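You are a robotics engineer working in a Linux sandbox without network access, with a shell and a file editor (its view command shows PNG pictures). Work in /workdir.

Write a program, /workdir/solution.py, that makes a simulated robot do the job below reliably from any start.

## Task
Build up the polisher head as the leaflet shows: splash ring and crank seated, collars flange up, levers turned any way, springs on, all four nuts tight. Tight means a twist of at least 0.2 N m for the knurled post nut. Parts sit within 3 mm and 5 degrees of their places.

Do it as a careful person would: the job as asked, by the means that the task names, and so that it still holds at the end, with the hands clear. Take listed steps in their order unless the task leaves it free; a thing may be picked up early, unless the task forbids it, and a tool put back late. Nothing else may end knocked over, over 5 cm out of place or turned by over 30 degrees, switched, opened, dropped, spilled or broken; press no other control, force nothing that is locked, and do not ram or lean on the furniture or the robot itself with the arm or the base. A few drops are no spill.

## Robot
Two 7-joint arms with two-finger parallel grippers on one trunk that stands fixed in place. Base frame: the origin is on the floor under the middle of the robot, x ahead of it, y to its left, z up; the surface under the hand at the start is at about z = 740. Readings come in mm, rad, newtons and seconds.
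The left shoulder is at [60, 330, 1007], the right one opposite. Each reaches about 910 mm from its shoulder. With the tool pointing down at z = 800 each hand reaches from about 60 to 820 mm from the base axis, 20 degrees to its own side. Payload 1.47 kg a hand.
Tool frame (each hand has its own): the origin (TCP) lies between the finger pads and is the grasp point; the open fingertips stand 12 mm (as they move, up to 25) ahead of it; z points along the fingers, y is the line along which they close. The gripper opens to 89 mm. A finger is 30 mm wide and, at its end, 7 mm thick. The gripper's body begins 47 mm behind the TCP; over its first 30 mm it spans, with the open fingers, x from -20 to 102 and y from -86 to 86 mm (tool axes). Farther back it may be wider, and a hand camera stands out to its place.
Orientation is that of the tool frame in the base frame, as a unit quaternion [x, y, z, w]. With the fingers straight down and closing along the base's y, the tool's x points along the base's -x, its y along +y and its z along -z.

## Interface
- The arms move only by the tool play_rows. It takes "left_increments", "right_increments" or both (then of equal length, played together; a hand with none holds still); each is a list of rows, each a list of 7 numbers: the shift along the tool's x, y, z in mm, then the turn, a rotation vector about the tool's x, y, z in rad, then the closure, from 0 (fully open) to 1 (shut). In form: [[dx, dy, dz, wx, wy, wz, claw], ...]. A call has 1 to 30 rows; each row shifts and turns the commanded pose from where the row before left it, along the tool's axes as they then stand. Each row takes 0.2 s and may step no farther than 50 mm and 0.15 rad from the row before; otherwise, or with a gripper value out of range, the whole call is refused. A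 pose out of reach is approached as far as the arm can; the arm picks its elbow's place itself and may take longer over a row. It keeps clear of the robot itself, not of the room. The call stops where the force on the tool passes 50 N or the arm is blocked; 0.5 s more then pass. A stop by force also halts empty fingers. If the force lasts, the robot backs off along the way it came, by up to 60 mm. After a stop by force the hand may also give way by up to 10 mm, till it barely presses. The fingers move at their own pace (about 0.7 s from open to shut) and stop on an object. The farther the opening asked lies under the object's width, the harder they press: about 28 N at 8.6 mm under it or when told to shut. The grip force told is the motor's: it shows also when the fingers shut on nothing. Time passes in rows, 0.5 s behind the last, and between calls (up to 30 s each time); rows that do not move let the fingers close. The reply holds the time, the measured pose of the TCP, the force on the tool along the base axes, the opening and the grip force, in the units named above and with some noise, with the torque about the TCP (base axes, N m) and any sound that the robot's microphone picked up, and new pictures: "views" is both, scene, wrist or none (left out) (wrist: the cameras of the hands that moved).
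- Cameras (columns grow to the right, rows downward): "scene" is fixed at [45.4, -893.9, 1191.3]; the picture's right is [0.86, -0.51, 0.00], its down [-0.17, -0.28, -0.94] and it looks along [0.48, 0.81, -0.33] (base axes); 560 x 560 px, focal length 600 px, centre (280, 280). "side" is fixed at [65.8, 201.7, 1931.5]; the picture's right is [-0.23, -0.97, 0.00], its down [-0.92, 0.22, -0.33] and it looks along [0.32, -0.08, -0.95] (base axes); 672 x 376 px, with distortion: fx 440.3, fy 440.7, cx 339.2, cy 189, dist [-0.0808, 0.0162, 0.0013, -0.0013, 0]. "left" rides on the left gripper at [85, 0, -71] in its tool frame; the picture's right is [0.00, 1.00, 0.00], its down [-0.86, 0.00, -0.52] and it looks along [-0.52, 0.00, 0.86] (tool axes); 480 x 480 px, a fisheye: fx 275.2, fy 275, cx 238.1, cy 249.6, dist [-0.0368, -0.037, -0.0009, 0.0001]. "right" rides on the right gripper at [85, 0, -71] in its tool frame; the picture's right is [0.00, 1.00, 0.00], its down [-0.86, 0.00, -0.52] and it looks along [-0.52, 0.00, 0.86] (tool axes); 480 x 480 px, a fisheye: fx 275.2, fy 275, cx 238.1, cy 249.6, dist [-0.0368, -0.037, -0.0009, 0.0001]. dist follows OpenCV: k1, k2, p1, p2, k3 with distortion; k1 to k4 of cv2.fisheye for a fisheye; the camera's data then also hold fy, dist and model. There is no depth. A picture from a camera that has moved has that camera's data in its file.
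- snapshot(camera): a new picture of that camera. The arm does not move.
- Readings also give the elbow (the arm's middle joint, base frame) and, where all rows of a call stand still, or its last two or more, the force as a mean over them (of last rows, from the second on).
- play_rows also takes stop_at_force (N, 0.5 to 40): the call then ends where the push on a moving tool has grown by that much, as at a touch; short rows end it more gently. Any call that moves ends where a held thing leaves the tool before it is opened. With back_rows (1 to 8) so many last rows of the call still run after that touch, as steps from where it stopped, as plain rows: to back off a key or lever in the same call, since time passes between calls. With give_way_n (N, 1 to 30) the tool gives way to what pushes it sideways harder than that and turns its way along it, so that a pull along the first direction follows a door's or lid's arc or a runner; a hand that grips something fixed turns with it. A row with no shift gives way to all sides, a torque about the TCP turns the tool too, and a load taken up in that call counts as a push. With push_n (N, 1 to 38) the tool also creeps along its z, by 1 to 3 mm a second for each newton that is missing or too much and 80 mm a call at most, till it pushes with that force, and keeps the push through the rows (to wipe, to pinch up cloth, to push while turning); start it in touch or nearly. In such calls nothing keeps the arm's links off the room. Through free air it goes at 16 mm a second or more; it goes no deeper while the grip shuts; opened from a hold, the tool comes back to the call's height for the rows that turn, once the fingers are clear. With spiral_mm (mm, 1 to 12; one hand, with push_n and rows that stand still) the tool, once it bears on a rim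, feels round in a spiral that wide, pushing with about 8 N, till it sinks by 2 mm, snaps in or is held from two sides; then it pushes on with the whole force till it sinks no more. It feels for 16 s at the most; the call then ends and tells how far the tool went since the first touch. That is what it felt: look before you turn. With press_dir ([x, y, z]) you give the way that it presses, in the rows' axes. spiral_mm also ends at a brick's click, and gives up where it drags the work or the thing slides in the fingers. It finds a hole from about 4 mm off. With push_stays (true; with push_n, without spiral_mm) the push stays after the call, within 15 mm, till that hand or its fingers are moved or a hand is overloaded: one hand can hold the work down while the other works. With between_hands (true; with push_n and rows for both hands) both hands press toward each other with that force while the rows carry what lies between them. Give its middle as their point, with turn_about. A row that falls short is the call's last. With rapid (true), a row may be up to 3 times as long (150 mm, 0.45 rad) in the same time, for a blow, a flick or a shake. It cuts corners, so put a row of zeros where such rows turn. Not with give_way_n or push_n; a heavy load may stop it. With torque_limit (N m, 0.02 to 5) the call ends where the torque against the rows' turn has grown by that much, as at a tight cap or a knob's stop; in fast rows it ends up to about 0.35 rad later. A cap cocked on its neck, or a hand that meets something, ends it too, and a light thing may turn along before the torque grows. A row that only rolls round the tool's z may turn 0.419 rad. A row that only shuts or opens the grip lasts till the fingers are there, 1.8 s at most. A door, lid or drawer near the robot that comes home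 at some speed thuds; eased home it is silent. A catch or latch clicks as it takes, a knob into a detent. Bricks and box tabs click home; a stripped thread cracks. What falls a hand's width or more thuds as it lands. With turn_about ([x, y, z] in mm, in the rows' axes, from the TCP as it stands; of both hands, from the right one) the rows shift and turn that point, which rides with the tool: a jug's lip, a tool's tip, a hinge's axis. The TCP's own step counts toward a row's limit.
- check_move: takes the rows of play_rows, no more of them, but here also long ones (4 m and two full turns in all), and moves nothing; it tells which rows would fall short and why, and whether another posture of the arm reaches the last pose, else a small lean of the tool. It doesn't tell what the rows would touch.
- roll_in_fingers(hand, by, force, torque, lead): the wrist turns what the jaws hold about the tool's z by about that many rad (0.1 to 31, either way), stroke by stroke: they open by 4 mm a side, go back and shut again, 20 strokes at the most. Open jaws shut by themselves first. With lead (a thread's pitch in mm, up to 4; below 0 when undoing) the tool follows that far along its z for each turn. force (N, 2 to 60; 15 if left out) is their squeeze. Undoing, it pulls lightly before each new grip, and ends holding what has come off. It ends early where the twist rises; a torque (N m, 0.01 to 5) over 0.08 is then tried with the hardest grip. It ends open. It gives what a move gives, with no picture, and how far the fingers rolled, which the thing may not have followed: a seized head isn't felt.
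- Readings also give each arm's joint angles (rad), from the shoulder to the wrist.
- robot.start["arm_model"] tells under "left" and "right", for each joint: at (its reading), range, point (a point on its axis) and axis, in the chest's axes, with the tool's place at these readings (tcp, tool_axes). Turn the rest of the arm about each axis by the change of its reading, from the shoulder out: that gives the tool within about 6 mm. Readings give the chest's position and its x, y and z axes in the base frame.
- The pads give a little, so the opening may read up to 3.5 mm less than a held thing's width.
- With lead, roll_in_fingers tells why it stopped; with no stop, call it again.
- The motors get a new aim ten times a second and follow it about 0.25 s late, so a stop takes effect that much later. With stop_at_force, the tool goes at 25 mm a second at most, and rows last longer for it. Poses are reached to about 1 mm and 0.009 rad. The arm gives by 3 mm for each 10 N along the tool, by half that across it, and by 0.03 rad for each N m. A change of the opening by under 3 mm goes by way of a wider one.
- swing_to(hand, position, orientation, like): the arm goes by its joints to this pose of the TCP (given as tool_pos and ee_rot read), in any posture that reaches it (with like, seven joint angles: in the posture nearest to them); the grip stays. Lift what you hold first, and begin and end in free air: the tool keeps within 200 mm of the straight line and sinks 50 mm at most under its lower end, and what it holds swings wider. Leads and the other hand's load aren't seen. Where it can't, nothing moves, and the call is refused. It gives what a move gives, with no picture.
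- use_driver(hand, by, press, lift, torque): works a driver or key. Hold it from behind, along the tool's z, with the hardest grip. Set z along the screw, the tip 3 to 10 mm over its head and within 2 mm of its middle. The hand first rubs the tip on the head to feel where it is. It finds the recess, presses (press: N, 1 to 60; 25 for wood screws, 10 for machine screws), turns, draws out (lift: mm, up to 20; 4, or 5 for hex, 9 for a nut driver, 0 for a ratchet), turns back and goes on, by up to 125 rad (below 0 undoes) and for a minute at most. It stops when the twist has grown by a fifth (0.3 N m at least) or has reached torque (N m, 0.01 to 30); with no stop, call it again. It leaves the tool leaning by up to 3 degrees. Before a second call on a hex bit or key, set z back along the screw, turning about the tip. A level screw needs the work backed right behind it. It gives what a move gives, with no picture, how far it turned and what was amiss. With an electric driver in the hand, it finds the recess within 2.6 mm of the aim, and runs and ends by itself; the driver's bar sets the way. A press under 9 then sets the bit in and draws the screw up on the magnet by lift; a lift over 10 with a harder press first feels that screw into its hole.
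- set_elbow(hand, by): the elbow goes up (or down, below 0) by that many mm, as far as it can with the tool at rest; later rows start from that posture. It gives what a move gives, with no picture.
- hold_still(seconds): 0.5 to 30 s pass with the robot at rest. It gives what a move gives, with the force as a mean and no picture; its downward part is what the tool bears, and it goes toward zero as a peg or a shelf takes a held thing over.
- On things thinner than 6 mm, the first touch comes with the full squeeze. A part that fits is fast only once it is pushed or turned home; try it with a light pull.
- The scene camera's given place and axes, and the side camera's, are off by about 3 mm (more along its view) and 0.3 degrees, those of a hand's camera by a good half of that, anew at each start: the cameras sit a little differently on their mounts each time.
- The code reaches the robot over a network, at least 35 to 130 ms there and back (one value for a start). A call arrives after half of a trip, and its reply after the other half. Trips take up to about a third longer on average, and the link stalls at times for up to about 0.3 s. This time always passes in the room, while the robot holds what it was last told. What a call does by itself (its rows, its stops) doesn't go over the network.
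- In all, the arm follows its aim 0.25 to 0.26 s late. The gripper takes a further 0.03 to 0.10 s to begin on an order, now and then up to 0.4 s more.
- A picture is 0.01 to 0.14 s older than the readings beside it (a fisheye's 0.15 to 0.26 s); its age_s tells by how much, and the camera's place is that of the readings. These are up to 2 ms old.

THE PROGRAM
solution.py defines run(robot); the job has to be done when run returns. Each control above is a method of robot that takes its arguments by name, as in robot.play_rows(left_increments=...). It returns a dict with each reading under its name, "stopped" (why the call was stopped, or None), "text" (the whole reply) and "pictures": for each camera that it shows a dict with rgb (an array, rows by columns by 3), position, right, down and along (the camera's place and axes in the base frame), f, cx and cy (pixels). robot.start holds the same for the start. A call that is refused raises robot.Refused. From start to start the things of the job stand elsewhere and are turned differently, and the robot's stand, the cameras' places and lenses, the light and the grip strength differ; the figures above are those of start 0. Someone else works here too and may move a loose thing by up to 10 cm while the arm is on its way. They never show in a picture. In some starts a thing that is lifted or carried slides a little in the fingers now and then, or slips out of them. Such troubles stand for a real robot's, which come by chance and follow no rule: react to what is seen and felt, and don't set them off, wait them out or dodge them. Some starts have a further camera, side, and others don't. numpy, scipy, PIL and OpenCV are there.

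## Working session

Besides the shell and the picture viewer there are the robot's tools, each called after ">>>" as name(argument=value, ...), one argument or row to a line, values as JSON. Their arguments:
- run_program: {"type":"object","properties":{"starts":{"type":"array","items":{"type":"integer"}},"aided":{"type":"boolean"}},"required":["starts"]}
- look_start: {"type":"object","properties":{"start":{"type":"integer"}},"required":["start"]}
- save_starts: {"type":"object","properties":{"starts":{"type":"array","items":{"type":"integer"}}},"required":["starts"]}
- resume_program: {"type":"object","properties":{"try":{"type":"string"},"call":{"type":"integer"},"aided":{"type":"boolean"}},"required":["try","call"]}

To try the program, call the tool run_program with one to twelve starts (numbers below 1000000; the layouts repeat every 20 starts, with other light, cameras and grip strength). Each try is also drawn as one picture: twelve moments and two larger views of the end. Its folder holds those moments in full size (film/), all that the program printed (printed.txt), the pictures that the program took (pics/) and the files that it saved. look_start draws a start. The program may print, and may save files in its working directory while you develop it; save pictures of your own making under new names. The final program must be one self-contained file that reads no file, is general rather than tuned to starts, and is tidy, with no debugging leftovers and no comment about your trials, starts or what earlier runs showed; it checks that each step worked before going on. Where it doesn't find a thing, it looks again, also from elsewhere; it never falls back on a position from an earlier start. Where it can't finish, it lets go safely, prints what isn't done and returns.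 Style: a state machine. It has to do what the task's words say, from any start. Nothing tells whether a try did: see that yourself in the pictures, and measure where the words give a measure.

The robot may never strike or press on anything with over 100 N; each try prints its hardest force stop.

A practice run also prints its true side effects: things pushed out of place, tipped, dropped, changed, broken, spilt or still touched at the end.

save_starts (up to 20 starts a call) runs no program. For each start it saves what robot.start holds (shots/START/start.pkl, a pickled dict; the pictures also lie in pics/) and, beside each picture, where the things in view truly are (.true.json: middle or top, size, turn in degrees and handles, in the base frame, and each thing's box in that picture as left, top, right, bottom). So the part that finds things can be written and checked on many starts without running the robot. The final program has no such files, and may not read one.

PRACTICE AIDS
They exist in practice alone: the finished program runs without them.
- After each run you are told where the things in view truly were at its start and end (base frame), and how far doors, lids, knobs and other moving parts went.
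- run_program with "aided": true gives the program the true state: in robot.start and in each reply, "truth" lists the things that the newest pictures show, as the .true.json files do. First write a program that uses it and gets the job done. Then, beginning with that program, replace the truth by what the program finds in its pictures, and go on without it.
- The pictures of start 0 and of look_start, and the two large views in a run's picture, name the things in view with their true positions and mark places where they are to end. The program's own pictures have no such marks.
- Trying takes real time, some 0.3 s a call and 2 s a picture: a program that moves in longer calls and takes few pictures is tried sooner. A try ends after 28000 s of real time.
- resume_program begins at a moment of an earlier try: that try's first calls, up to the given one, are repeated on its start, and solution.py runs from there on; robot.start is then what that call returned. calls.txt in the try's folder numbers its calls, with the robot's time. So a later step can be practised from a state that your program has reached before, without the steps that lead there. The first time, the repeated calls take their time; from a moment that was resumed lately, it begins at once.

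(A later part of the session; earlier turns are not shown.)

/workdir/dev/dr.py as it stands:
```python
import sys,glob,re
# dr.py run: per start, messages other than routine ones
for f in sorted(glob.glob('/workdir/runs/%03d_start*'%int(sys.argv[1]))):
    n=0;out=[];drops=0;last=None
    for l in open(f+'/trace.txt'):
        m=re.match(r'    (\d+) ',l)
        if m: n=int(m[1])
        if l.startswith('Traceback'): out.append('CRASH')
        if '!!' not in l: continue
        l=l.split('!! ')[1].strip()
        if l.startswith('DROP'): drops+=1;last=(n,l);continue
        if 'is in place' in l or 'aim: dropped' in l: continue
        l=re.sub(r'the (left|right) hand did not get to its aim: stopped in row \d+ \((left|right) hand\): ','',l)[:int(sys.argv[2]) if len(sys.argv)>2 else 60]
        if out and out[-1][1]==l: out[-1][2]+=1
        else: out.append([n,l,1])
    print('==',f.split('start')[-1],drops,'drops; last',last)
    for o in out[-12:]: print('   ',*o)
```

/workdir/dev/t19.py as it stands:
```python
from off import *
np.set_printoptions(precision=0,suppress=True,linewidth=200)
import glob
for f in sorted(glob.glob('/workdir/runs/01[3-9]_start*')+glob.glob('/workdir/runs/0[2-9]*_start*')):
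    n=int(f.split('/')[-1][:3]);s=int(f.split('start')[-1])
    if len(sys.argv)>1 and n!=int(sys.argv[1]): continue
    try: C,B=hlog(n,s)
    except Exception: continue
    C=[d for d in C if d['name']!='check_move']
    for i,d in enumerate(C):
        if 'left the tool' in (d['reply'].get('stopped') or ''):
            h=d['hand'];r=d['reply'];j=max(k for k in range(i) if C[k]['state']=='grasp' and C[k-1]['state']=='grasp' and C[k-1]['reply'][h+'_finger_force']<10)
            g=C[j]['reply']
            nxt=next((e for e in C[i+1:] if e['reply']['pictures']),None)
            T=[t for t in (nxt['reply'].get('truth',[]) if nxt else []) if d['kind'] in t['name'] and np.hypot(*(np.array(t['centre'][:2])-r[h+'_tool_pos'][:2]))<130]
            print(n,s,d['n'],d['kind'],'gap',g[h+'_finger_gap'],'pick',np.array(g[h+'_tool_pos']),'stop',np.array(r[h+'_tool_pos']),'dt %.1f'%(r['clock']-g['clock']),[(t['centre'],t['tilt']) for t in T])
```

>>> run_program(
  starts=[100,101,103,106,107,109,110,113,114,115,117,119],
)

```text
start 100: the program ran to its end; ended at 1054 s after 491 calls; force stops 0; side effects: none; picture: runs/026_start100/film.png
truly, at the start (base frame, mm): splash ring middle [459.0, 384.0, 748.0], turned 77.0 degrees; orbit crank middle [526.0, 575.0, 753.0], turned 32.0 degrees; post collar middle [287.0, 389.0, 755.0], turned -12.0 degrees; loose clamp lever middle [699.0, -215.0, 751.0], turned 150.0 degrees; pressure spring middle [324.0, 149.0, 749.0], turned 165.0 degrees; post collar middle [305.0, 206.0, 755.0], turned -178.0 degrees; loose clamp lever middle [304.0, -58.0, 751.0], turned -82.0 degrees; pressure spring middle [287.0, 58.0, 749.0], turned -119.0 degrees; post collar middle [299.0, 453.0, 755.0], turned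 6.0 degrees; loose clamp lever middle [394.0, -275.0, 751.0], turned -95.0 degrees; pressure spring middle [623.0, -148.0, 749.0], turned 5.0 degrees; post collar middle [297.0, 295.0, 755.0], turned -155.0 degrees; loose clamp lever middle [584.0, -432.0, 751.0], turned -35.0 degrees; pressure spring middle [446.0, -139.0, 749.0], turned 173.0 degrees; knurled post nut middle [366.0, -127.0, 748.0], turned 147.0 degrees; knurled post nut middle [484.0, -344.0, 748.0], turned -100.0 degrees
truly, at the end (base frame, mm): splash ring middle [472.0, 69.0, 794.0], turned 34.0 degrees; orbit crank middle [472.0, 70.0, 805.0], turned -88.0 degrees; post collar middle [566.0, -24.0, 801.0], turned -55.0 degrees; loose clamp lever middle [553.0, -15.0, 828.0], turned 133.0 degrees; pressure spring middle [377.0, 164.0, 844.0], turned 176.0 degrees; post collar middle [378.0, 164.0, 801.0], turned -178.0 degrees; loose clamp lever middle [557.0, 151.0, 828.0], turned -138.0 degrees; pressure spring middle [566.0, 164.0, 844.0], turned -88.0 degrees; post collar middle [378.0, -24.0, 801.0], turned -69.0 degrees; loose clamp lever middle [392.0, 155.0, 828.0], turned -45.0 degrees; pressure spring middle [567.0, -24.0, 844.0], turned 20.0 degrees; post collar middle [566.0, 164.0, 801.0], turned 178.0 degrees; loose clamp lever middle [386.0, -10.0, 828.0], turned 45.0 degrees; pressure spring middle [378.0, -25.0, 844.0], turned 173.0 degrees; knurled post nut middle [566.0, 164.0, 861.0], turned 167.0 degrees; knurled post nut middle [378.0, -24.0, 861.0], turned -79.0 degrees

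start 101: the program ran to its end; ended at 1187 s after 559 calls; force stops 0; side effects: none; picture: runs/026_start101/film.png
truly, at the start (base frame, mm): splash ring middle [590.0, 277.0, 748.0], turned -92.0 degrees; orbit crank middle [418.0, 444.0, 753.0], turned 144.0 degrees; post collar middle [402.0, 341.0, 755.0], turned -157.0 degrees; loose clamp lever middle [691.0, -248.0, 751.0], turned 25.0 degrees; pressure spring middle [369.0, -219.0, 749.0], turned 88.0 degrees; post collar middle [597.0, 475.0, 755.0], turned 34.0 degrees; loose clamp lever middle [352.0, -36.0, 751.0], turned -81.0 degrees; pressure spring middle [354.0, -117.0, 749.0], turned 60.0 degrees; post collar middle [372.0, 219.0, 755.0], turned -5.0 degrees; loose clamp lever middle [486.0, -414.0, 751.0], turned 21.0 degrees; pressure spring middle [681.0, -28.0, 749.0], turned 16.0 degrees; post collar middle [464.0, 267.0, 755.0], turned -85.0 degrees; loose clamp lever middle [498.0, -311.0, 751.0], turned 155.0 degrees; pressure spring middle [453.0, -235.0, 749.0], turned -108.0 degrees; knurled post nut middle [375.0, -411.0, 748.0], turned 61.0 degrees; knurled post nut middle [368.0, 90.0, 748.0], turned -79.0 degrees
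truly, at the end (base frame, mm): splash ring middle [523.0, 20.0, 794.0], turned -107.0 degrees; orbit crank middle [522.0, 20.0, 805.0], turned -90.0 degrees; post collar middle [428.0, -74.0, 801.0], turned 157.0 degrees; loose clamp lever middle [603.0, -65.0, 828.0], turned 134.0 degrees; pressure spring middle [428.0, 114.0, 844.0], turned 116.0 degrees; post collar middle [616.0, -74.0, 801.0], turned -34.0 degrees; loose clamp lever middle [437.0, -61.0, 828.0], turned 44.0 degrees; pressure spring middle [617.0, 114.0, 844.0], turned 88.0 degrees; post collar middle [428.0, 114.0, 801.0], turned -19.0 degrees; loose clamp lever middle [607.0, 100.0, 828.0], turned -135.0 degrees; pressure spring middle [428.0, -75.0, 844.0], turned 29.0 degrees; post collar middle [617.0, 114.0, 801.0], turned -97.0 degrees; loose clamp lever middle [442.0, 105.0, 828.0], turned -46.0 degrees; pressure spring middle [617.0, -74.0, 844.0], turned -93.0 degrees; knurled post nut middle [428.0, 114.0, 861.0], turned 97.0 degrees; knurled post nut middle [616.0, 114.0, 861.0], turned -81.0 degrees

start 103: the program ran to its end; ended at 1151 s after 526 calls; force stops 0; side effects: none; picture: runs/026_start103/film.png
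truly, at the start (base frame, mm): splash ring middle [543.0, 270.0, 748.0], turned -171.0 degrees; orbit crank middle [391.0, 274.0, 753.0], turned -88.0 degrees; post collar middle [291.0, 380.0, 755.0], turned 169.0 degrees; loose clamp lever middle [375.0, -185.0, 751.0], turned 177.0 degrees; pressure spring middle [395.0, -379.0, 749.0], turned 98.0 degrees; post collar middle [313.0, 214.0, 755.0], turned -160.0 degrees; loose clamp lever middle [317.0, -413.0, 751.0], turned -30.0 degrees; pressure spring middle [653.0, -150.0, 749.0], turned -95.0 degrees; post collar middle [576.0, 484.0, 755.0], turned -29.0 degrees; loose clamp lever middle [515.0, -319.0, 763.0], turned 4.0 degrees; pressure spring middle [749.0, -391.0, 749.0], turned 20.0 degrees; post collar middle [492.0, 499.0, 755.0], turned 6.0 degrees; loose clamp lever middle [389.0, -566.0, 751.0], turned -90.0 degrees; pressure spring middle [480.0, -479.0, 749.0], turned 21.0 degrees; knurled post nut middle [575.0, -204.0, 748.0], turned 138.0 degrees; knurled post nut middle [621.0, -272.0, 748.0], turned -165.0 degrees
truly, at the end (base frame, mm): splash ring middle [473.0, -30.0, 794.0], turned 173.0 degrees; orbit crank middle [472.0, -30.0, 805.0], turned -90.0 degrees; post collar middle [566.0, -124.0, 801.0], turned 108.0 degrees; loose clamp lever middle [392.0, 56.0, 828.0], turned -44.0 degrees; pressure spring middle [566.0, 64.0, 844.0], turned 143.0 degrees; post collar middle [378.0, 64.0, 801.0], turned 180.0 degrees; loose clamp lever middle [561.0, 49.0, 828.0], turned -119.0 degrees; pressure spring middle [567.0, -124.0, 844.0], turned -96.0 degrees; post collar middle [566.0, 64.0, 801.0], turned -72.0 degrees; loose clamp lever middle [552.0, -116.0, 828.0], turned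 135.0 degrees; pressure spring middle [377.0, 64.0, 844.0], turned 79.0 degrees; post collar middle [378.0, -124.0, 801.0], turned -66.0 degrees; loose clamp lever middle [387.0, -111.0, 828.0], turned 44.0 degrees; pressure spring middle [378.0, -125.0, 844.0], turned 66.0 degrees; knurled post nut middle [378.0, 64.0, 861.0], turned 73.0 degrees; knurled post nut middle [566.0, 64.0, 861.0], turned -159.0 degrees

start 106: the program ran to its end; ended at 1139 s after 506 calls; force stops 0; side effects: none; picture: runs/026_start106/film.png
truly, at the start (base frame, mm): splash ring middle [549.0, 475.0, 748.0], turned 91.0 degrees; orbit crank middle [350.0, 627.0, 753.0], turned -167.0 degrees; post collar middle [267.0, 479.0, 755.0], turned -72.0 degrees; loose clamp lever middle [259.0, 43.0, 751.0], turned -74.0 degrees; pressure spring middle [239.0, -27.0, 749.0], turned 167.0 degrees; post collar middle [545.0, 681.0, 755.0], turned 7.0 degrees; loose clamp lever middle [494.0, -32.0, 764.0], turned -2.0 degrees; pressure spring middle [375.0, -111.0, 749.0], turned 138.0 degrees; post collar middle [414.0, 519.0, 755.0], turned 0.0 degrees; loose clamp lever middle [464.0, -271.0, 751.0], turned 80.0 degrees; pressure spring middle [414.0, 71.0, 749.0], turned 4.0 degrees; post collar middle [490.0, 616.0, 755.0], turned -124.0 degrees; loose clamp lever middle [573.0, -268.0, 751.0], turned 143.0 degrees; pressure spring middle [250.0, -102.0, 749.0], turned -107.0 degrees; knurled post nut middle [608.0, 197.0, 748.0], turned 101.0 degrees; knurled post nut middle [336.0, 51.0, 748.0], turned 55.0 degrees
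truly, at the end (base frame, mm): splash ring middle [423.0, 219.0, 794.0], turned 59.0 degrees; orbit crank middle [422.0, 220.0, 805.0], turned -90.0 degrees; post collar middle [328.0, 314.0, 801.0], turned -118.0 degrees; loose clamp lever middle [507.0, 300.0, 828.0], turned -136.0 degrees; pressure spring middle [516.0, 125.0, 844.0], turned 142.0 degrees; post collar middle [516.0, 126.0, 801.0], turned -75.0 degrees; loose clamp lever middle [342.0, 305.0, 828.0], turned -45.0 degrees; pressure spring middle [328.0, 125.0, 844.0], turned 168.0 degrees; post collar middle [516.0, 314.0, 801.0], turned -28.0 degrees; loose clamp lever middle [503.0, 135.0, 828.0], turned 133.0 degrees; pressure spring middle [516.0, 314.0, 844.0], turned 34.0 degrees; post collar middle [328.0, 126.0, 801.0], turned 159.0 degrees; loose clamp lever middle [336.0, 140.0, 828.0], turned 46.0 degrees; pressure spring middle [327.0, 314.0, 844.0], turned -48.0 degrees; knurled post nut middle [516.0, 314.0, 861.0], turned 89.0 degrees; knurled post nut middle [328.0, 314.0, 861.0], turned 74.0 degrees

start 107: the program ran to its end; ended at 1112 s after 503 calls; force stops 0; side effects: none; picture: runs/026_start107/film.png
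truly, at the start (base frame, mm): splash ring middle [558.0, 240.0, 748.0], turned -8.0 degrees; orbit crank middle [537.0, 402.0, 753.0], turned -112.0 degrees; post collar middle [354.0, 277.0, 755.0], turned 129.0 degrees; loose clamp lever middle [334.0, -284.0, 751.0], turned 136.0 degrees; pressure spring middle [268.0, -284.0, 749.0], turned -100.0 degrees; post collar middle [270.0, 286.0, 755.0], turned -88.0 degrees; loose clamp lever middle [347.0, -513.0, 751.0], turned 75.0 degrees; pressure spring middle [277.0, -82.0, 749.0], turned 176.0 degrees; post collar middle [286.0, 353.0, 755.0], turned 138.0 degrees; loose clamp lever middle [521.0, -263.0, 757.0], turned 3.0 degrees; pressure spring middle [599.0, -273.0, 749.0], turned 141.0 degrees; post collar middle [246.0, 464.0, 755.0], turned 67.0 degrees; loose clamp lever middle [574.0, -405.0, 751.0], turned 147.0 degrees; pressure spring middle [386.0, -182.0, 749.0], turned -29.0 degrees; knurled post nut middle [245.0, -217.0, 748.0], turned 98.0 degrees; knurled post nut middle [332.0, -180.0, 748.0], turned -122.0 degrees
truly, at the end (base frame, mm): splash ring middle [423.0, -30.0, 794.0], turned -52.0 degrees; orbit crank middle [422.0, -30.0, 805.0], turned -87.0 degrees; post collar middle [328.0, -124.0, 801.0], turned 84.0 degrees; loose clamp lever middle [337.0, -111.0, 828.0], turned 46.0 degrees; pressure spring middle [516.0, 65.0, 844.0], turned -70.0 degrees; post collar middle [516.0, 65.0, 801.0], turned -99.0 degrees; loose clamp lever middle [342.0, 56.0, 828.0], turned -44.0 degrees; pressure spring middle [328.0, -125.0, 844.0], turned 160.0 degrees; post collar middle [516.0, -124.0, 801.0], turned 92.0 degrees; loose clamp lever middle [515.0, 48.0, 828.0], turned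 -106.0 degrees; pressure spring middle [516.0, -124.0, 844.0], turned 156.0 degrees; post collar middle [328.0, 64.0, 801.0], turned -7.0 degrees; loose clamp lever middle [502.0, -116.0, 828.0], turned 137.0 degrees; pressure spring middle [327.0, 64.0, 844.0], turned -16.0 degrees; knurled post nut middle [516.0, 64.0, 861.0], turned 92.0 degrees; knurled post nut middle [328.0, -124.0, 861.0], turned -129.0 degrees

start 109: the program ran to its end; ended at 1097 s after 536 calls; force stops 0; side effects: none; picture: runs/026_start109/film.png
truly, at the start (base frame, mm): splash ring middle [573.0, 252.0, 748.0], turned -80.0 degrees; orbit crank middle [417.0, 427.0, 753.0], turned -29.0 degrees; post collar middle [420.0, -202.0, 755.0], turned -47.0 degrees; loose clamp lever middle [466.0, -336.0, 751.0], turned 45.0 degrees; pressure spring middle [340.0, -288.0, 749.0], turned -98.0 degrees; post collar middle [290.0, -48.0, 755.0], turned -92.0 degrees; loose clamp lever middle [420.0, -471.0, 751.0], turned 122.0 degrees; pressure spring middle [696.0, -317.0, 749.0], turned -35.0 degrees; post collar middle [333.0, 407.0, 755.0], turned 60.0 degrees; loose clamp lever middle [737.0, -442.0, 751.0], turned -115.0 degrees; pressure spring middle [304.0, -430.0, 749.0], turned -41.0 degrees; post collar middle [368.0, 188.0, 755.0], turned -128.0 degrees; loose clamp lever middle [652.0, -437.0, 751.0], turned 85.0 degrees; pressure spring middle [359.0, -213.0, 749.0], turned 100.0 degrees; knurled post nut middle [666.0, -152.0, 748.0], turned -154.0 degrees; knurled post nut middle [417.0, -570.0, 748.0], turned 27.0 degrees
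truly, at the end (base frame, mm): splash ring middle [473.0, -30.0, 794.0], turned -125.0 degrees; orbit crank middle [472.0, -30.0, 805.0], turned -90.0 degrees; post collar middle [566.0, -124.0, 801.0], turned -32.0 degrees; loose clamp lever middle [552.0, -116.0, 828.0], turned 136.0 degrees; pressure spring middle [378.0, 64.0, 844.0], turned -55.0 degrees; post collar middle [566.0, 64.0, 801.0], turned -109.0 degrees; loose clamp lever middle [383.0, -109.0, 828.0], turned 60.0 degrees; pressure spring middle [567.0, -125.0, 844.0], turned -12.0 degrees; post collar middle [379.0, 64.0, 801.0], turned 43.0 degrees; loose clamp lever middle [392.0, 55.0, 828.0], turned -45.0 degrees; pressure spring middle [566.0, 64.0, 844.0], turned 19.0 degrees; post collar middle [378.0, -124.0, 801.0], turned -165.0 degrees; loose clamp lever middle [557.0, 50.0, 828.0], turned -136.0 degrees; pressure spring middle [378.0, -125.0, 844.0], turned 116.0 degrees; knurled post nut middle [566.0, -124.0, 861.0], turned -177.0 degrees; knurled post nut middle [378.0, -124.0, 861.0], turned 29.0 degrees

start 110: the program ran to its end; ended at 1201 s after 538 calls; force stops 0; side effects: none; picture: runs/026_start110/film.png
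truly, at the start (base frame, mm): splash ring middle [496.0, 218.0, 748.0], turned -101.0 degrees; orbit crank middle [303.0, 302.0, 753.0], turned -98.0 degrees; post collar middle [262.0, 112.0, 755.0], turned -45.0 degrees; loose clamp lever middle [566.0, -456.0, 751.0], turned -27.0 degrees; pressure spring middle [587.0, -85.0, 749.0], turned -142.0 degrees; post collar middle [268.0, -32.0, 755.0], turned -114.0 degrees; loose clamp lever middle [410.0, -276.0, 754.0], turned -126.0 degrees; pressure spring middle [581.0, -300.0, 749.0], turned 115.0 degrees; post collar middle [251.0, 212.0, 755.0], turned 74.0 degrees; loose clamp lever middle [500.0, -190.0, 760.0], turned -173.0 degrees; pressure spring middle [513.0, -302.0, 749.0], turned 15.0 degrees; post collar middle [605.0, 420.0, 755.0], turned 129.0 degrees; loose clamp lever middle [258.0, -486.0, 751.0], turned -91.0 degrees; pressure spring middle [371.0, -477.0, 749.0], turned -101.0 degrees; knurled post nut middle [430.0, -383.0, 748.0], turned -14.0 degrees; knurled post nut middle [309.0, -239.0, 748.0], turned 56.0 degrees
truly, at the end (base frame, mm): splash ring middle [423.0, -30.0, 794.0], turned -117.0 degrees; orbit crank middle [422.0, -30.0, 805.0], turned -90.0 degrees; post collar middle [328.0, -124.0, 801.0], turned -58.0 degrees; loose clamp lever middle [502.0, -115.0, 828.0], turned 134.0 degrees; pressure spring middle [327.0, 64.0, 844.0], turned -112.0 degrees; post collar middle [328.0, 64.0, 801.0], turned -114.0 degrees; loose clamp lever middle [342.0, 55.0, 828.0], turned -46.0 degrees; pressure spring middle [516.0, -125.0, 844.0], turned 129.0 degrees; post collar middle [516.0, 64.0, 801.0], turned 75.0 degrees; loose clamp lever middle [337.0, -111.0, 828.0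], turned 44.0 degrees; pressure spring middle [328.0, -125.0, 844.0], turned 44.0 degrees; post collar middle [516.0, -124.0, 801.0], turned 71.0 degrees; loose clamp lever middle [514.0, 47.0, 828.0], turned -109.0 degrees; pressure spring middle [516.0, 64.0, 844.0], turned -42.0 degrees; knurled post nut middle [328.0, 64.0, 861.0], turned 21.0 degrees; knurled post nut middle [328.0, -124.0, 861.0], turned 48.0 degrees

start 113: the program ran to its end; ended at 1108 s after 507 calls; force stops 0; side effects: none; picture: runs/026_start113/film.png
truly, at the start (base frame, mm): splash ring middle [503.0, 364.0, 748.0], turned -4.0 degrees; orbit crank middle [361.0, 564.0, 753.0], turned -118.0 degrees; post collar middle [256.0, 37.0, 755.0], turned -142.0 degrees; loose clamp lever middle [250.0, -127.0, 751.0], turned 71.0 degrees; pressure spring middle [648.0, -159.0, 749.0], turned -168.0 degrees; post collar middle [366.0, 384.0, 755.0], turned -45.0 degrees; loose clamp lever middle [283.0, -267.0, 751.0], turned -111.0 degrees; pressure spring middle [269.0, 109.0, 749.0], turned 16.0 degrees; post collar middle [303.0, 398.0, 755.0], turned 144.0 degrees; loose clamp lever middle [521.0, -127.0, 754.0], turned 76.0 degrees; pressure spring middle [409.0, -333.0, 749.0], turned -89.0 degrees; post collar middle [268.0, 213.0, 755.0], turned 44.0 degrees; loose clamp lever middle [465.0, -256.0, 763.0], turned 1.0 degrees; pressure spring middle [383.0, -33.0, 749.0], turned -59.0 degrees; knurled post nut middle [316.0, -88.0, 748.0], turned 55.0 degrees; knurled post nut middle [389.0, -157.0, 748.0], turned -3.0 degrees
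truly, at the end (base frame, mm): splash ring middle [421.0, 119.0, 794.0], turned -34.0 degrees; orbit crank middle [422.0, 120.0, 805.0], turned -91.0 degrees; post collar middle [328.0, 26.0, 801.0], turned -128.0 degrees; loose clamp lever middle [502.0, 34.0, 828.0], turned 136.0 degrees; pressure spring middle [517.0, 26.0, 844.0], turned -154.0 degrees; post collar middle [516.0, 26.0, 801.0], turned -92.0 degrees; loose clamp lever middle [507.0, 200.0, 828.0], turned -135.0 degrees; pressure spring middle [516.0, 214.0, 844.0], turned 45.0 degrees; post collar middle [328.0, 214.0, 801.0], turned 99.0 degrees; loose clamp lever middle [342.0, 205.0, 828.0], turned -44.0 degrees; pressure spring middle [328.0, 214.0, 844.0], turned -37.0 degrees; post collar middle [516.0, 214.0, 801.0], turned 59.0 degrees; loose clamp lever middle [337.0, 39.0, 828.0], turned 45.0 degrees; pressure spring middle [327.0, 25.0, 844.0], turned -57.0 degrees; knurled post nut middle [516.0, 26.0, 861.0], turned 24.0 degrees; knurled post nut middle [516.0, 214.0, 861.0], turned 19.0 degrees

start 114: the program ran to its end; ended at 1048 s after 498 calls; force stops 0; side effects: none; picture: runs/026_start114/film.png
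truly, at the start (base frame, mm): splash ring middle [555.0, 313.0, 748.0], turned -96.0 degrees; orbit crank middle [669.0, 488.0, 753.0], turned -112.0 degrees; post collar middle [367.0, 229.0, 755.0], turned -13.0 degrees; loose clamp lever middle [656.0, -98.0, 751.0], turned -23.0 degrees; pressure spring middle [332.0, 32.0, 749.0], turned -68.0 degrees; post collar middle [393.0, 469.0, 755.0], turned 132.0 degrees; loose clamp lever middle [478.0, -116.0, 751.0], turned -173.0 degrees; pressure spring middle [367.0, -110.0, 749.0], turned 20.0 degrees; post collar middle [480.0, 496.0, 755.0], turned -145.0 degrees; loose clamp lever middle [699.0, -193.0, 751.0], turned 113.0 degrees; pressure spring middle [454.0, -345.0, 749.0], turned -115.0 degrees; post collar middle [552.0, 608.0, 755.0], turned -97.0 degrees; loose clamp lever middle [673.0, -355.0, 751.0], turned -149.0 degrees; pressure spring middle [416.0, -213.0, 749.0], turned -44.0 degrees; knurled post nut middle [347.0, -56.0, 748.0], turned -16.0 degrees; knurled post nut middle [351.0, 112.0, 748.0], turned 16.0 degrees
truly, at the end (base frame, mm): splash ring middle [523.0, 70.0, 794.0], turned -111.0 degrees; orbit crank middle [522.0, 70.0, 805.0], turned -88.0 degrees; post collar middle [428.0, 164.0, 801.0], turned -12.0 degrees; loose clamp lever middle [602.0, -15.0, 828.0], turned 134.0 degrees; pressure spring middle [616.0, 164.0, 844.0], turned -37.0 degrees; post collar middle [616.0, 164.0, 801.0], turned 89.0 degrees; loose clamp lever middle [607.0, 150.0, 828.0], turned -136.0 degrees; pressure spring middle [428.0, -25.0, 844.0], turned 19.0 degrees; post collar middle [616.0, -24.0, 801.0], turned 147.0 degrees; loose clamp lever middle [433.0, -9.0, 828.0], turned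 60.0 degrees; pressure spring middle [616.0, -25.0, 844.0], turned -85.0 degrees; post collar middle [428.0, -24.0, 801.0], turned -177.0 degrees; loose clamp lever middle [441.0, 155.0, 828.0], turned -46.0 degrees; pressure spring middle [427.0, 164.0, 844.0], turned -11.0 degrees; knurled post nut middle [428.0, -24.0, 861.0], turned 98.0 degrees; knurled post nut middle [616.0, -24.0, 861.0], turned -33.0 degrees

start 115: the program ran to its end; ended at 1252 s after 583 calls; force stops 0; side effects: none; picture: runs/026_start115/film.png
truly, at the start (base frame, mm): splash ring middle [453.0, 218.0, 748.0], turned -98.0 degrees; orbit crank middle [547.0, 488.0, 753.0], turned -26.0 degrees; post collar middle [496.0, 377.0, 755.0], turned 120.0 degrees; loose clamp lever middle [592.0, -282.0, 751.0], turned -139.0 degrees; pressure spring middle [530.0, -190.0, 749.0], turned 61.0 degrees; post collar middle [329.0, 362.0, 755.0], turned 118.0 degrees; loose clamp lever middle [488.0, -342.0, 763.0], turned -50.0 degrees; pressure spring middle [312.0, -299.0, 749.0], turned -56.0 degrees; post collar middle [291.0, 187.0, 755.0], turned 107.0 degrees; loose clamp lever middle [322.0, -456.0, 751.0], turned -81.0 degrees; pressure spring middle [257.0, -339.0, 749.0], turned 36.0 degrees; post collar middle [383.0, 419.0, 755.0], turned 91.0 degrees; loose clamp lever middle [483.0, -492.0, 754.0], turned -28.0 degrees; pressure spring middle [250.0, -432.0, 749.0], turned 83.0 degrees; knurled post nut middle [268.0, -218.0, 748.0], turned -14.0 degrees; knurled post nut middle [423.0, -432.0, 748.0], turned -94.0 degrees
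truly, at the end (base frame, mm): splash ring middle [422.0, -31.0, 794.0], turned -129.0 degrees; orbit crank middle [422.0, -30.0, 805.0], turned -89.0 degrees; post collar middle [516.0, 64.0, 801.0], turned 94.0 degrees; loose clamp lever middle [507.0, 50.0, 828.0], turned -136.0 degrees; pressure spring middle [517.0, -124.0, 844.0], turned 76.0 degrees; post collar middle [516.0, -125.0, 801.0], turned 73.0 degrees; loose clamp lever middle [502.0, -115.0, 828.0], turned 135.0 degrees; pressure spring middle [517.0, 64.0, 844.0], turned -26.0 degrees; post collar middle [328.0, 64.0, 801.0], turned 86.0 degrees; loose clamp lever middle [342.0, -117.0, 828.0], turned 15.0 degrees; pressure spring middle [328.0, 64.0, 844.0], turned 93.0 degrees; post collar middle [328.0, -124.0, 801.0], turned 19.0 degrees; loose clamp lever middle [342.0, 56.0, 828.0], turned -44.0 degrees; pressure spring middle [327.0, -125.0, 844.0], turned 143.0 degrees; knurled post nut middle [516.0, -124.0, 861.0], turned -37.0 degrees; knurled post nut middle [328.0, 64.0, 861.0], turned -176.0 degrees

start 117: the program ran to its end; ended at 1084 s after 512 calls; force stops 0; side effects: none; picture: runs/026_start117/film.png
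truly, at the start (base frame, mm): splash ring middle [513.0, 338.0, 748.0], turned -16.0 degrees; orbit crank middle [278.0, 562.0, 753.0], turned 63.0 degrees; post collar middle [347.0, 386.0, 755.0], turned 120.0 degrees; loose clamp lever middle [583.0, -215.0, 751.0], turned 100.0 degrees; pressure spring middle [594.0, -93.0, 749.0], turned -70.0 degrees; post collar middle [293.0, 287.0, 755.0], turned -39.0 degrees; loose clamp lever middle [670.0, -263.0, 751.0], turned 68.0 degrees; pressure spring middle [430.0, -226.0, 749.0], turned 55.0 degrees; post collar middle [254.0, 429.0, 755.0], turned -176.0 degrees; loose clamp lever middle [397.0, -310.0, 751.0], turned -91.0 degrees; pressure spring middle [295.0, -76.0, 749.0], turned -47.0 degrees; post collar middle [256.0, 213.0, 755.0], turned -123.0 degrees; loose clamp lever middle [344.0, -397.0, 751.0], turned -87.0 degrees; pressure spring middle [350.0, -201.0, 749.0], turned -88.0 degrees; knurled post nut middle [417.0, -163.0, 748.0], turned -75.0 degrees; knurled post nut middle [427.0, -104.0, 748.0], turned 28.0 degrees
truly, at the end (base frame, mm): splash ring middle [423.0, 70.0, 794.0], turned -48.0 degrees; orbit crank middle [422.0, 70.0, 805.0], turned -91.0 degrees; post collar middle [328.0, 164.0, 801.0], turned 74.0 degrees; loose clamp lever middle [502.0, -16.0, 828.0], turned 135.0 degrees; pressure spring middle [516.0, -25.0, 844.0], turned -56.0 degrees; post collar middle [516.0, -25.0, 801.0], turned -69.0 degrees; loose clamp lever middle [342.0, 155.0, 828.0], turned -46.0 degrees; pressure spring middle [327.0, 164.0, 844.0], turned 100.0 degrees; post collar middle [328.0, -24.0, 801.0], turned 107.0 degrees; loose clamp lever middle [507.0, 150.0, 828.0], turned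 -135.0 degrees; pressure spring middle [327.0, -24.0, 844.0], turned -45.0 degrees; post collar middle [516.0, 163.0, 801.0], turned -110.0 degrees; loose clamp lever middle [342.0, -17.0, 828.0], turned 14.0 degrees; pressure spring middle [517.0, 164.0, 844.0], turned -60.0 degrees; knurled post nut middle [328.0, -24.0, 861.0], turned -86.0 degrees; knurled post nut middle [328.0, 164.0, 861.0], turned 18.0 degrees

start 119: the program ran to its end; ended at 1337 s after 609 calls; force stops 0; side effects: none; picture: runs/026_start119/film.png
truly, at the start (base frame, mm): splash ring middle [458.0, 285.0, 748.0], turned 89.0 degrees; orbit crank middle [415.0, 457.0, 753.0], turned -35.0 degrees; post collar middle [341.0, 152.0, 755.0], turned 168.0 degrees; loose clamp lever middle [577.0, -264.0, 751.0], turned -84.0 degrees; pressure spring middle [320.0, 54.0, 749.0], turned 21.0 degrees; post collar middle [300.0, -73.0, 755.0], turned -138.0 degrees; loose clamp lever middle [639.0, -538.0, 751.0], turned -111.0 degrees; pressure spring middle [281.0, -319.0, 749.0], turned -111.0 degrees; post collar middle [287.0, 224.0, 755.0], turned 104.0 degrees; loose clamp lever middle [313.0, -463.0, 751.0], turned 51.0 degrees; pressure spring middle [655.0, -372.0, 749.0], turned 125.0 degrees; post collar middle [312.0, 342.0, 755.0], turned -50.0 degrees; loose clamp lever middle [442.0, -390.0, 751.0], turned -3.0 degrees; pressure spring middle [327.0, -349.0, 749.0], turned -66.0 degrees; knurled post nut middle [415.0, -236.0, 748.0], turned 78.0 degrees; knurled post nut middle [407.0, -177.0, 748.0], turned -92.0 degrees
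truly, at the end (base frame, mm): splash ring middle [472.0, -31.0, 794.0], turned 74.0 degrees; orbit crank middle [472.0, -30.0, 805.0], turned -90.0 degrees; post collar middle [378.0, 64.0, 801.0], turned 82.0 degrees; loose clamp lever middle [392.0, 55.0, 828.0], turned -45.0 degrees; pressure spring middle [377.0, 64.0, 844.0], turned 17.0 degrees; post collar middle [378.0, -124.0, 801.0], turned -162.0 degrees; loose clamp lever middle [387.0, -111.0, 828.0], turned 43.0 degrees; pressure spring middle [566.0, -125.0, 844.0], turned -98.0 degrees; post collar middle [566.0, -124.0, 801.0], turned 90.0 degrees; loose clamp lever middle [552.0, -116.0, 828.0], turned 136.0 degrees; pressure spring middle [566.0, 65.0, 844.0], turned 166.0 degrees; post collar middle [567.0, 64.0, 801.0], turned -79.0 degrees; loose clamp lever middle [561.0, 49.0, 828.0], turned -120.0 degrees; pressure spring middle [378.0, -125.0, 844.0], turned -35.0 degrees; knurled post nut middle [566.0, 64.0, 861.0], turned 86.0 degrees; knurled post nut middle [378.0, 64.0, 861.0], turned -126.0 degrees
```

```bash
cd /workdir; ls; ls dev; wc -l src/*.py main.py solution.py
```

```text
dev
main.py
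pics
runs
shots
solution.py
src
start0
view
__pycache__
ba.py
build.sh
cam.py
dr.py
e0.pkl
e1.py
e10.py
e11.py
e2.py
e3.py
e4.py
e5.py
e6.py
e7.py
e8.py
e9.py
ed.py
hooks.py
jj.py
ld.py
mv.py
off.py
pl.py
src_024
src_026
st.sh
sum.sh
t1.py
t10.py
t11.py
t12.py
t13.py
t14.py
t15.py
t16.py
t17.py
t18.py
t19.py
t2.py
t20.py
t21.py
t22.py
t23.py
t24.py
t25.py
t26.py
t27.py
t28.py
t29.py
t3.py
t30.py
t31.py
t32.py
t33.py
t34.py
t35.py
t36.py
t37.py
t38.py
t39.py
t4.py
t40.py
t41.py
t5.py
t6.py
t7.py
t8.py
t9.py
tr.sh
vi.py
x1.py
x2.py
x3.py
x4.py
x5.py
x6.py
   142 src/a_base.py
   171 src/b_view.py
   119 src/c_fixtures.py
   344 src/d_parts.py
   242 src/e_bench.py
   212 src/f_arm.py
   284 src/g_plan.py
   544 src/h_job.py
  2058 main.py
  2112 solution.py
  6228 total
```

```bash
cd /workdir; python dev/dr.py 26 200 | head -150; python dev/t19.py 26
```

```text
== 100 0 drops; last None
    491 the polisher head is built up 1
== 101 0 drops; last None
    14 a splash ring is not where it was 1
    559 the polisher head is built up 1
== 103 0 drops; last None
    16 a splash ring is not where it was 2
    73 a collar is not where it seemed to be 2
    526 the polisher head is built up 1
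== 106 0 drops; last None
    32 carry: the held thing left the tool; the commanded pose is now the measured one 1
    92 a collar is not where it was 1
    506 the polisher head is built up 1
== 107 0 drops; last None
    48 a collar is not where it seemed to be 2
    503 the polisher head is built up 1
== 109 0 drops; last None
    35 carry: the held thing left the tool; the commanded pose is now the measured one 3
    536 the polisher head is built up 1
== 110 0 drops; last None
    538 the polisher head is built up 1
== 113 0 drops; last None
    253 a nut is not where it was 1
    507 the polisher head is built up 1
== 114 0 drops; last None
    15 a splash ring is not where it was 2
    498 the polisher head is built up 1
== 115 0 drops; last None
    101 a collar is not where it was 1
    340 carry: the held thing left the tool; the commanded pose is now the measured one 1
    363 pull_nut: the nut is upside down 1
    583 the polisher head is built up 1
== 117 0 drops; last None
    512 the polisher head is built up 1
== 119 0 drops; last None
    22 carry: the held thing left the tool; the commanded pose is now the measured one 1
    29 a splash ring is not where it was 2
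    106 carry: the held thing left the tool; the commanded pose is now the measured one 2
    609 the polisher head is built up 1
26 106 32 crank gap 55.2 pick [352. 626. 769.] stop [358. 591. 892.] dt 3.9 []
26 109 35 crank gap 56.1 pick [416. 427. 767.] stop [431. 307. 850.] dt 3.3 []
26 109 75 collar gap 32.6 pick [332. 406. 783.] stop [515.  -4. 938.] dt 5.6 []
26 109 413 nut gap 27.1 pick [ 417. -571.  768.] stop [ 407. -426.  915.] dt 4.0 []
26 115 340 nut gap 26.7 pick [ 423. -433.  767.] stop [ 469. -190.  914.] dt 4.7 []
26 119 22 splash ring gap 6.1 pick [519. 223. 769.] stop [514. 173. 915.] dt 3.5 []
26 119 106 collar gap 31.9 pick [339. 153. 783.] stop [350.  79. 941.] dt 3.7 []
26 119 280 spring gap 20.2 pick [ 655. -372.  767.] stop [ 601. -124.  913.] dt 4.7 []
```

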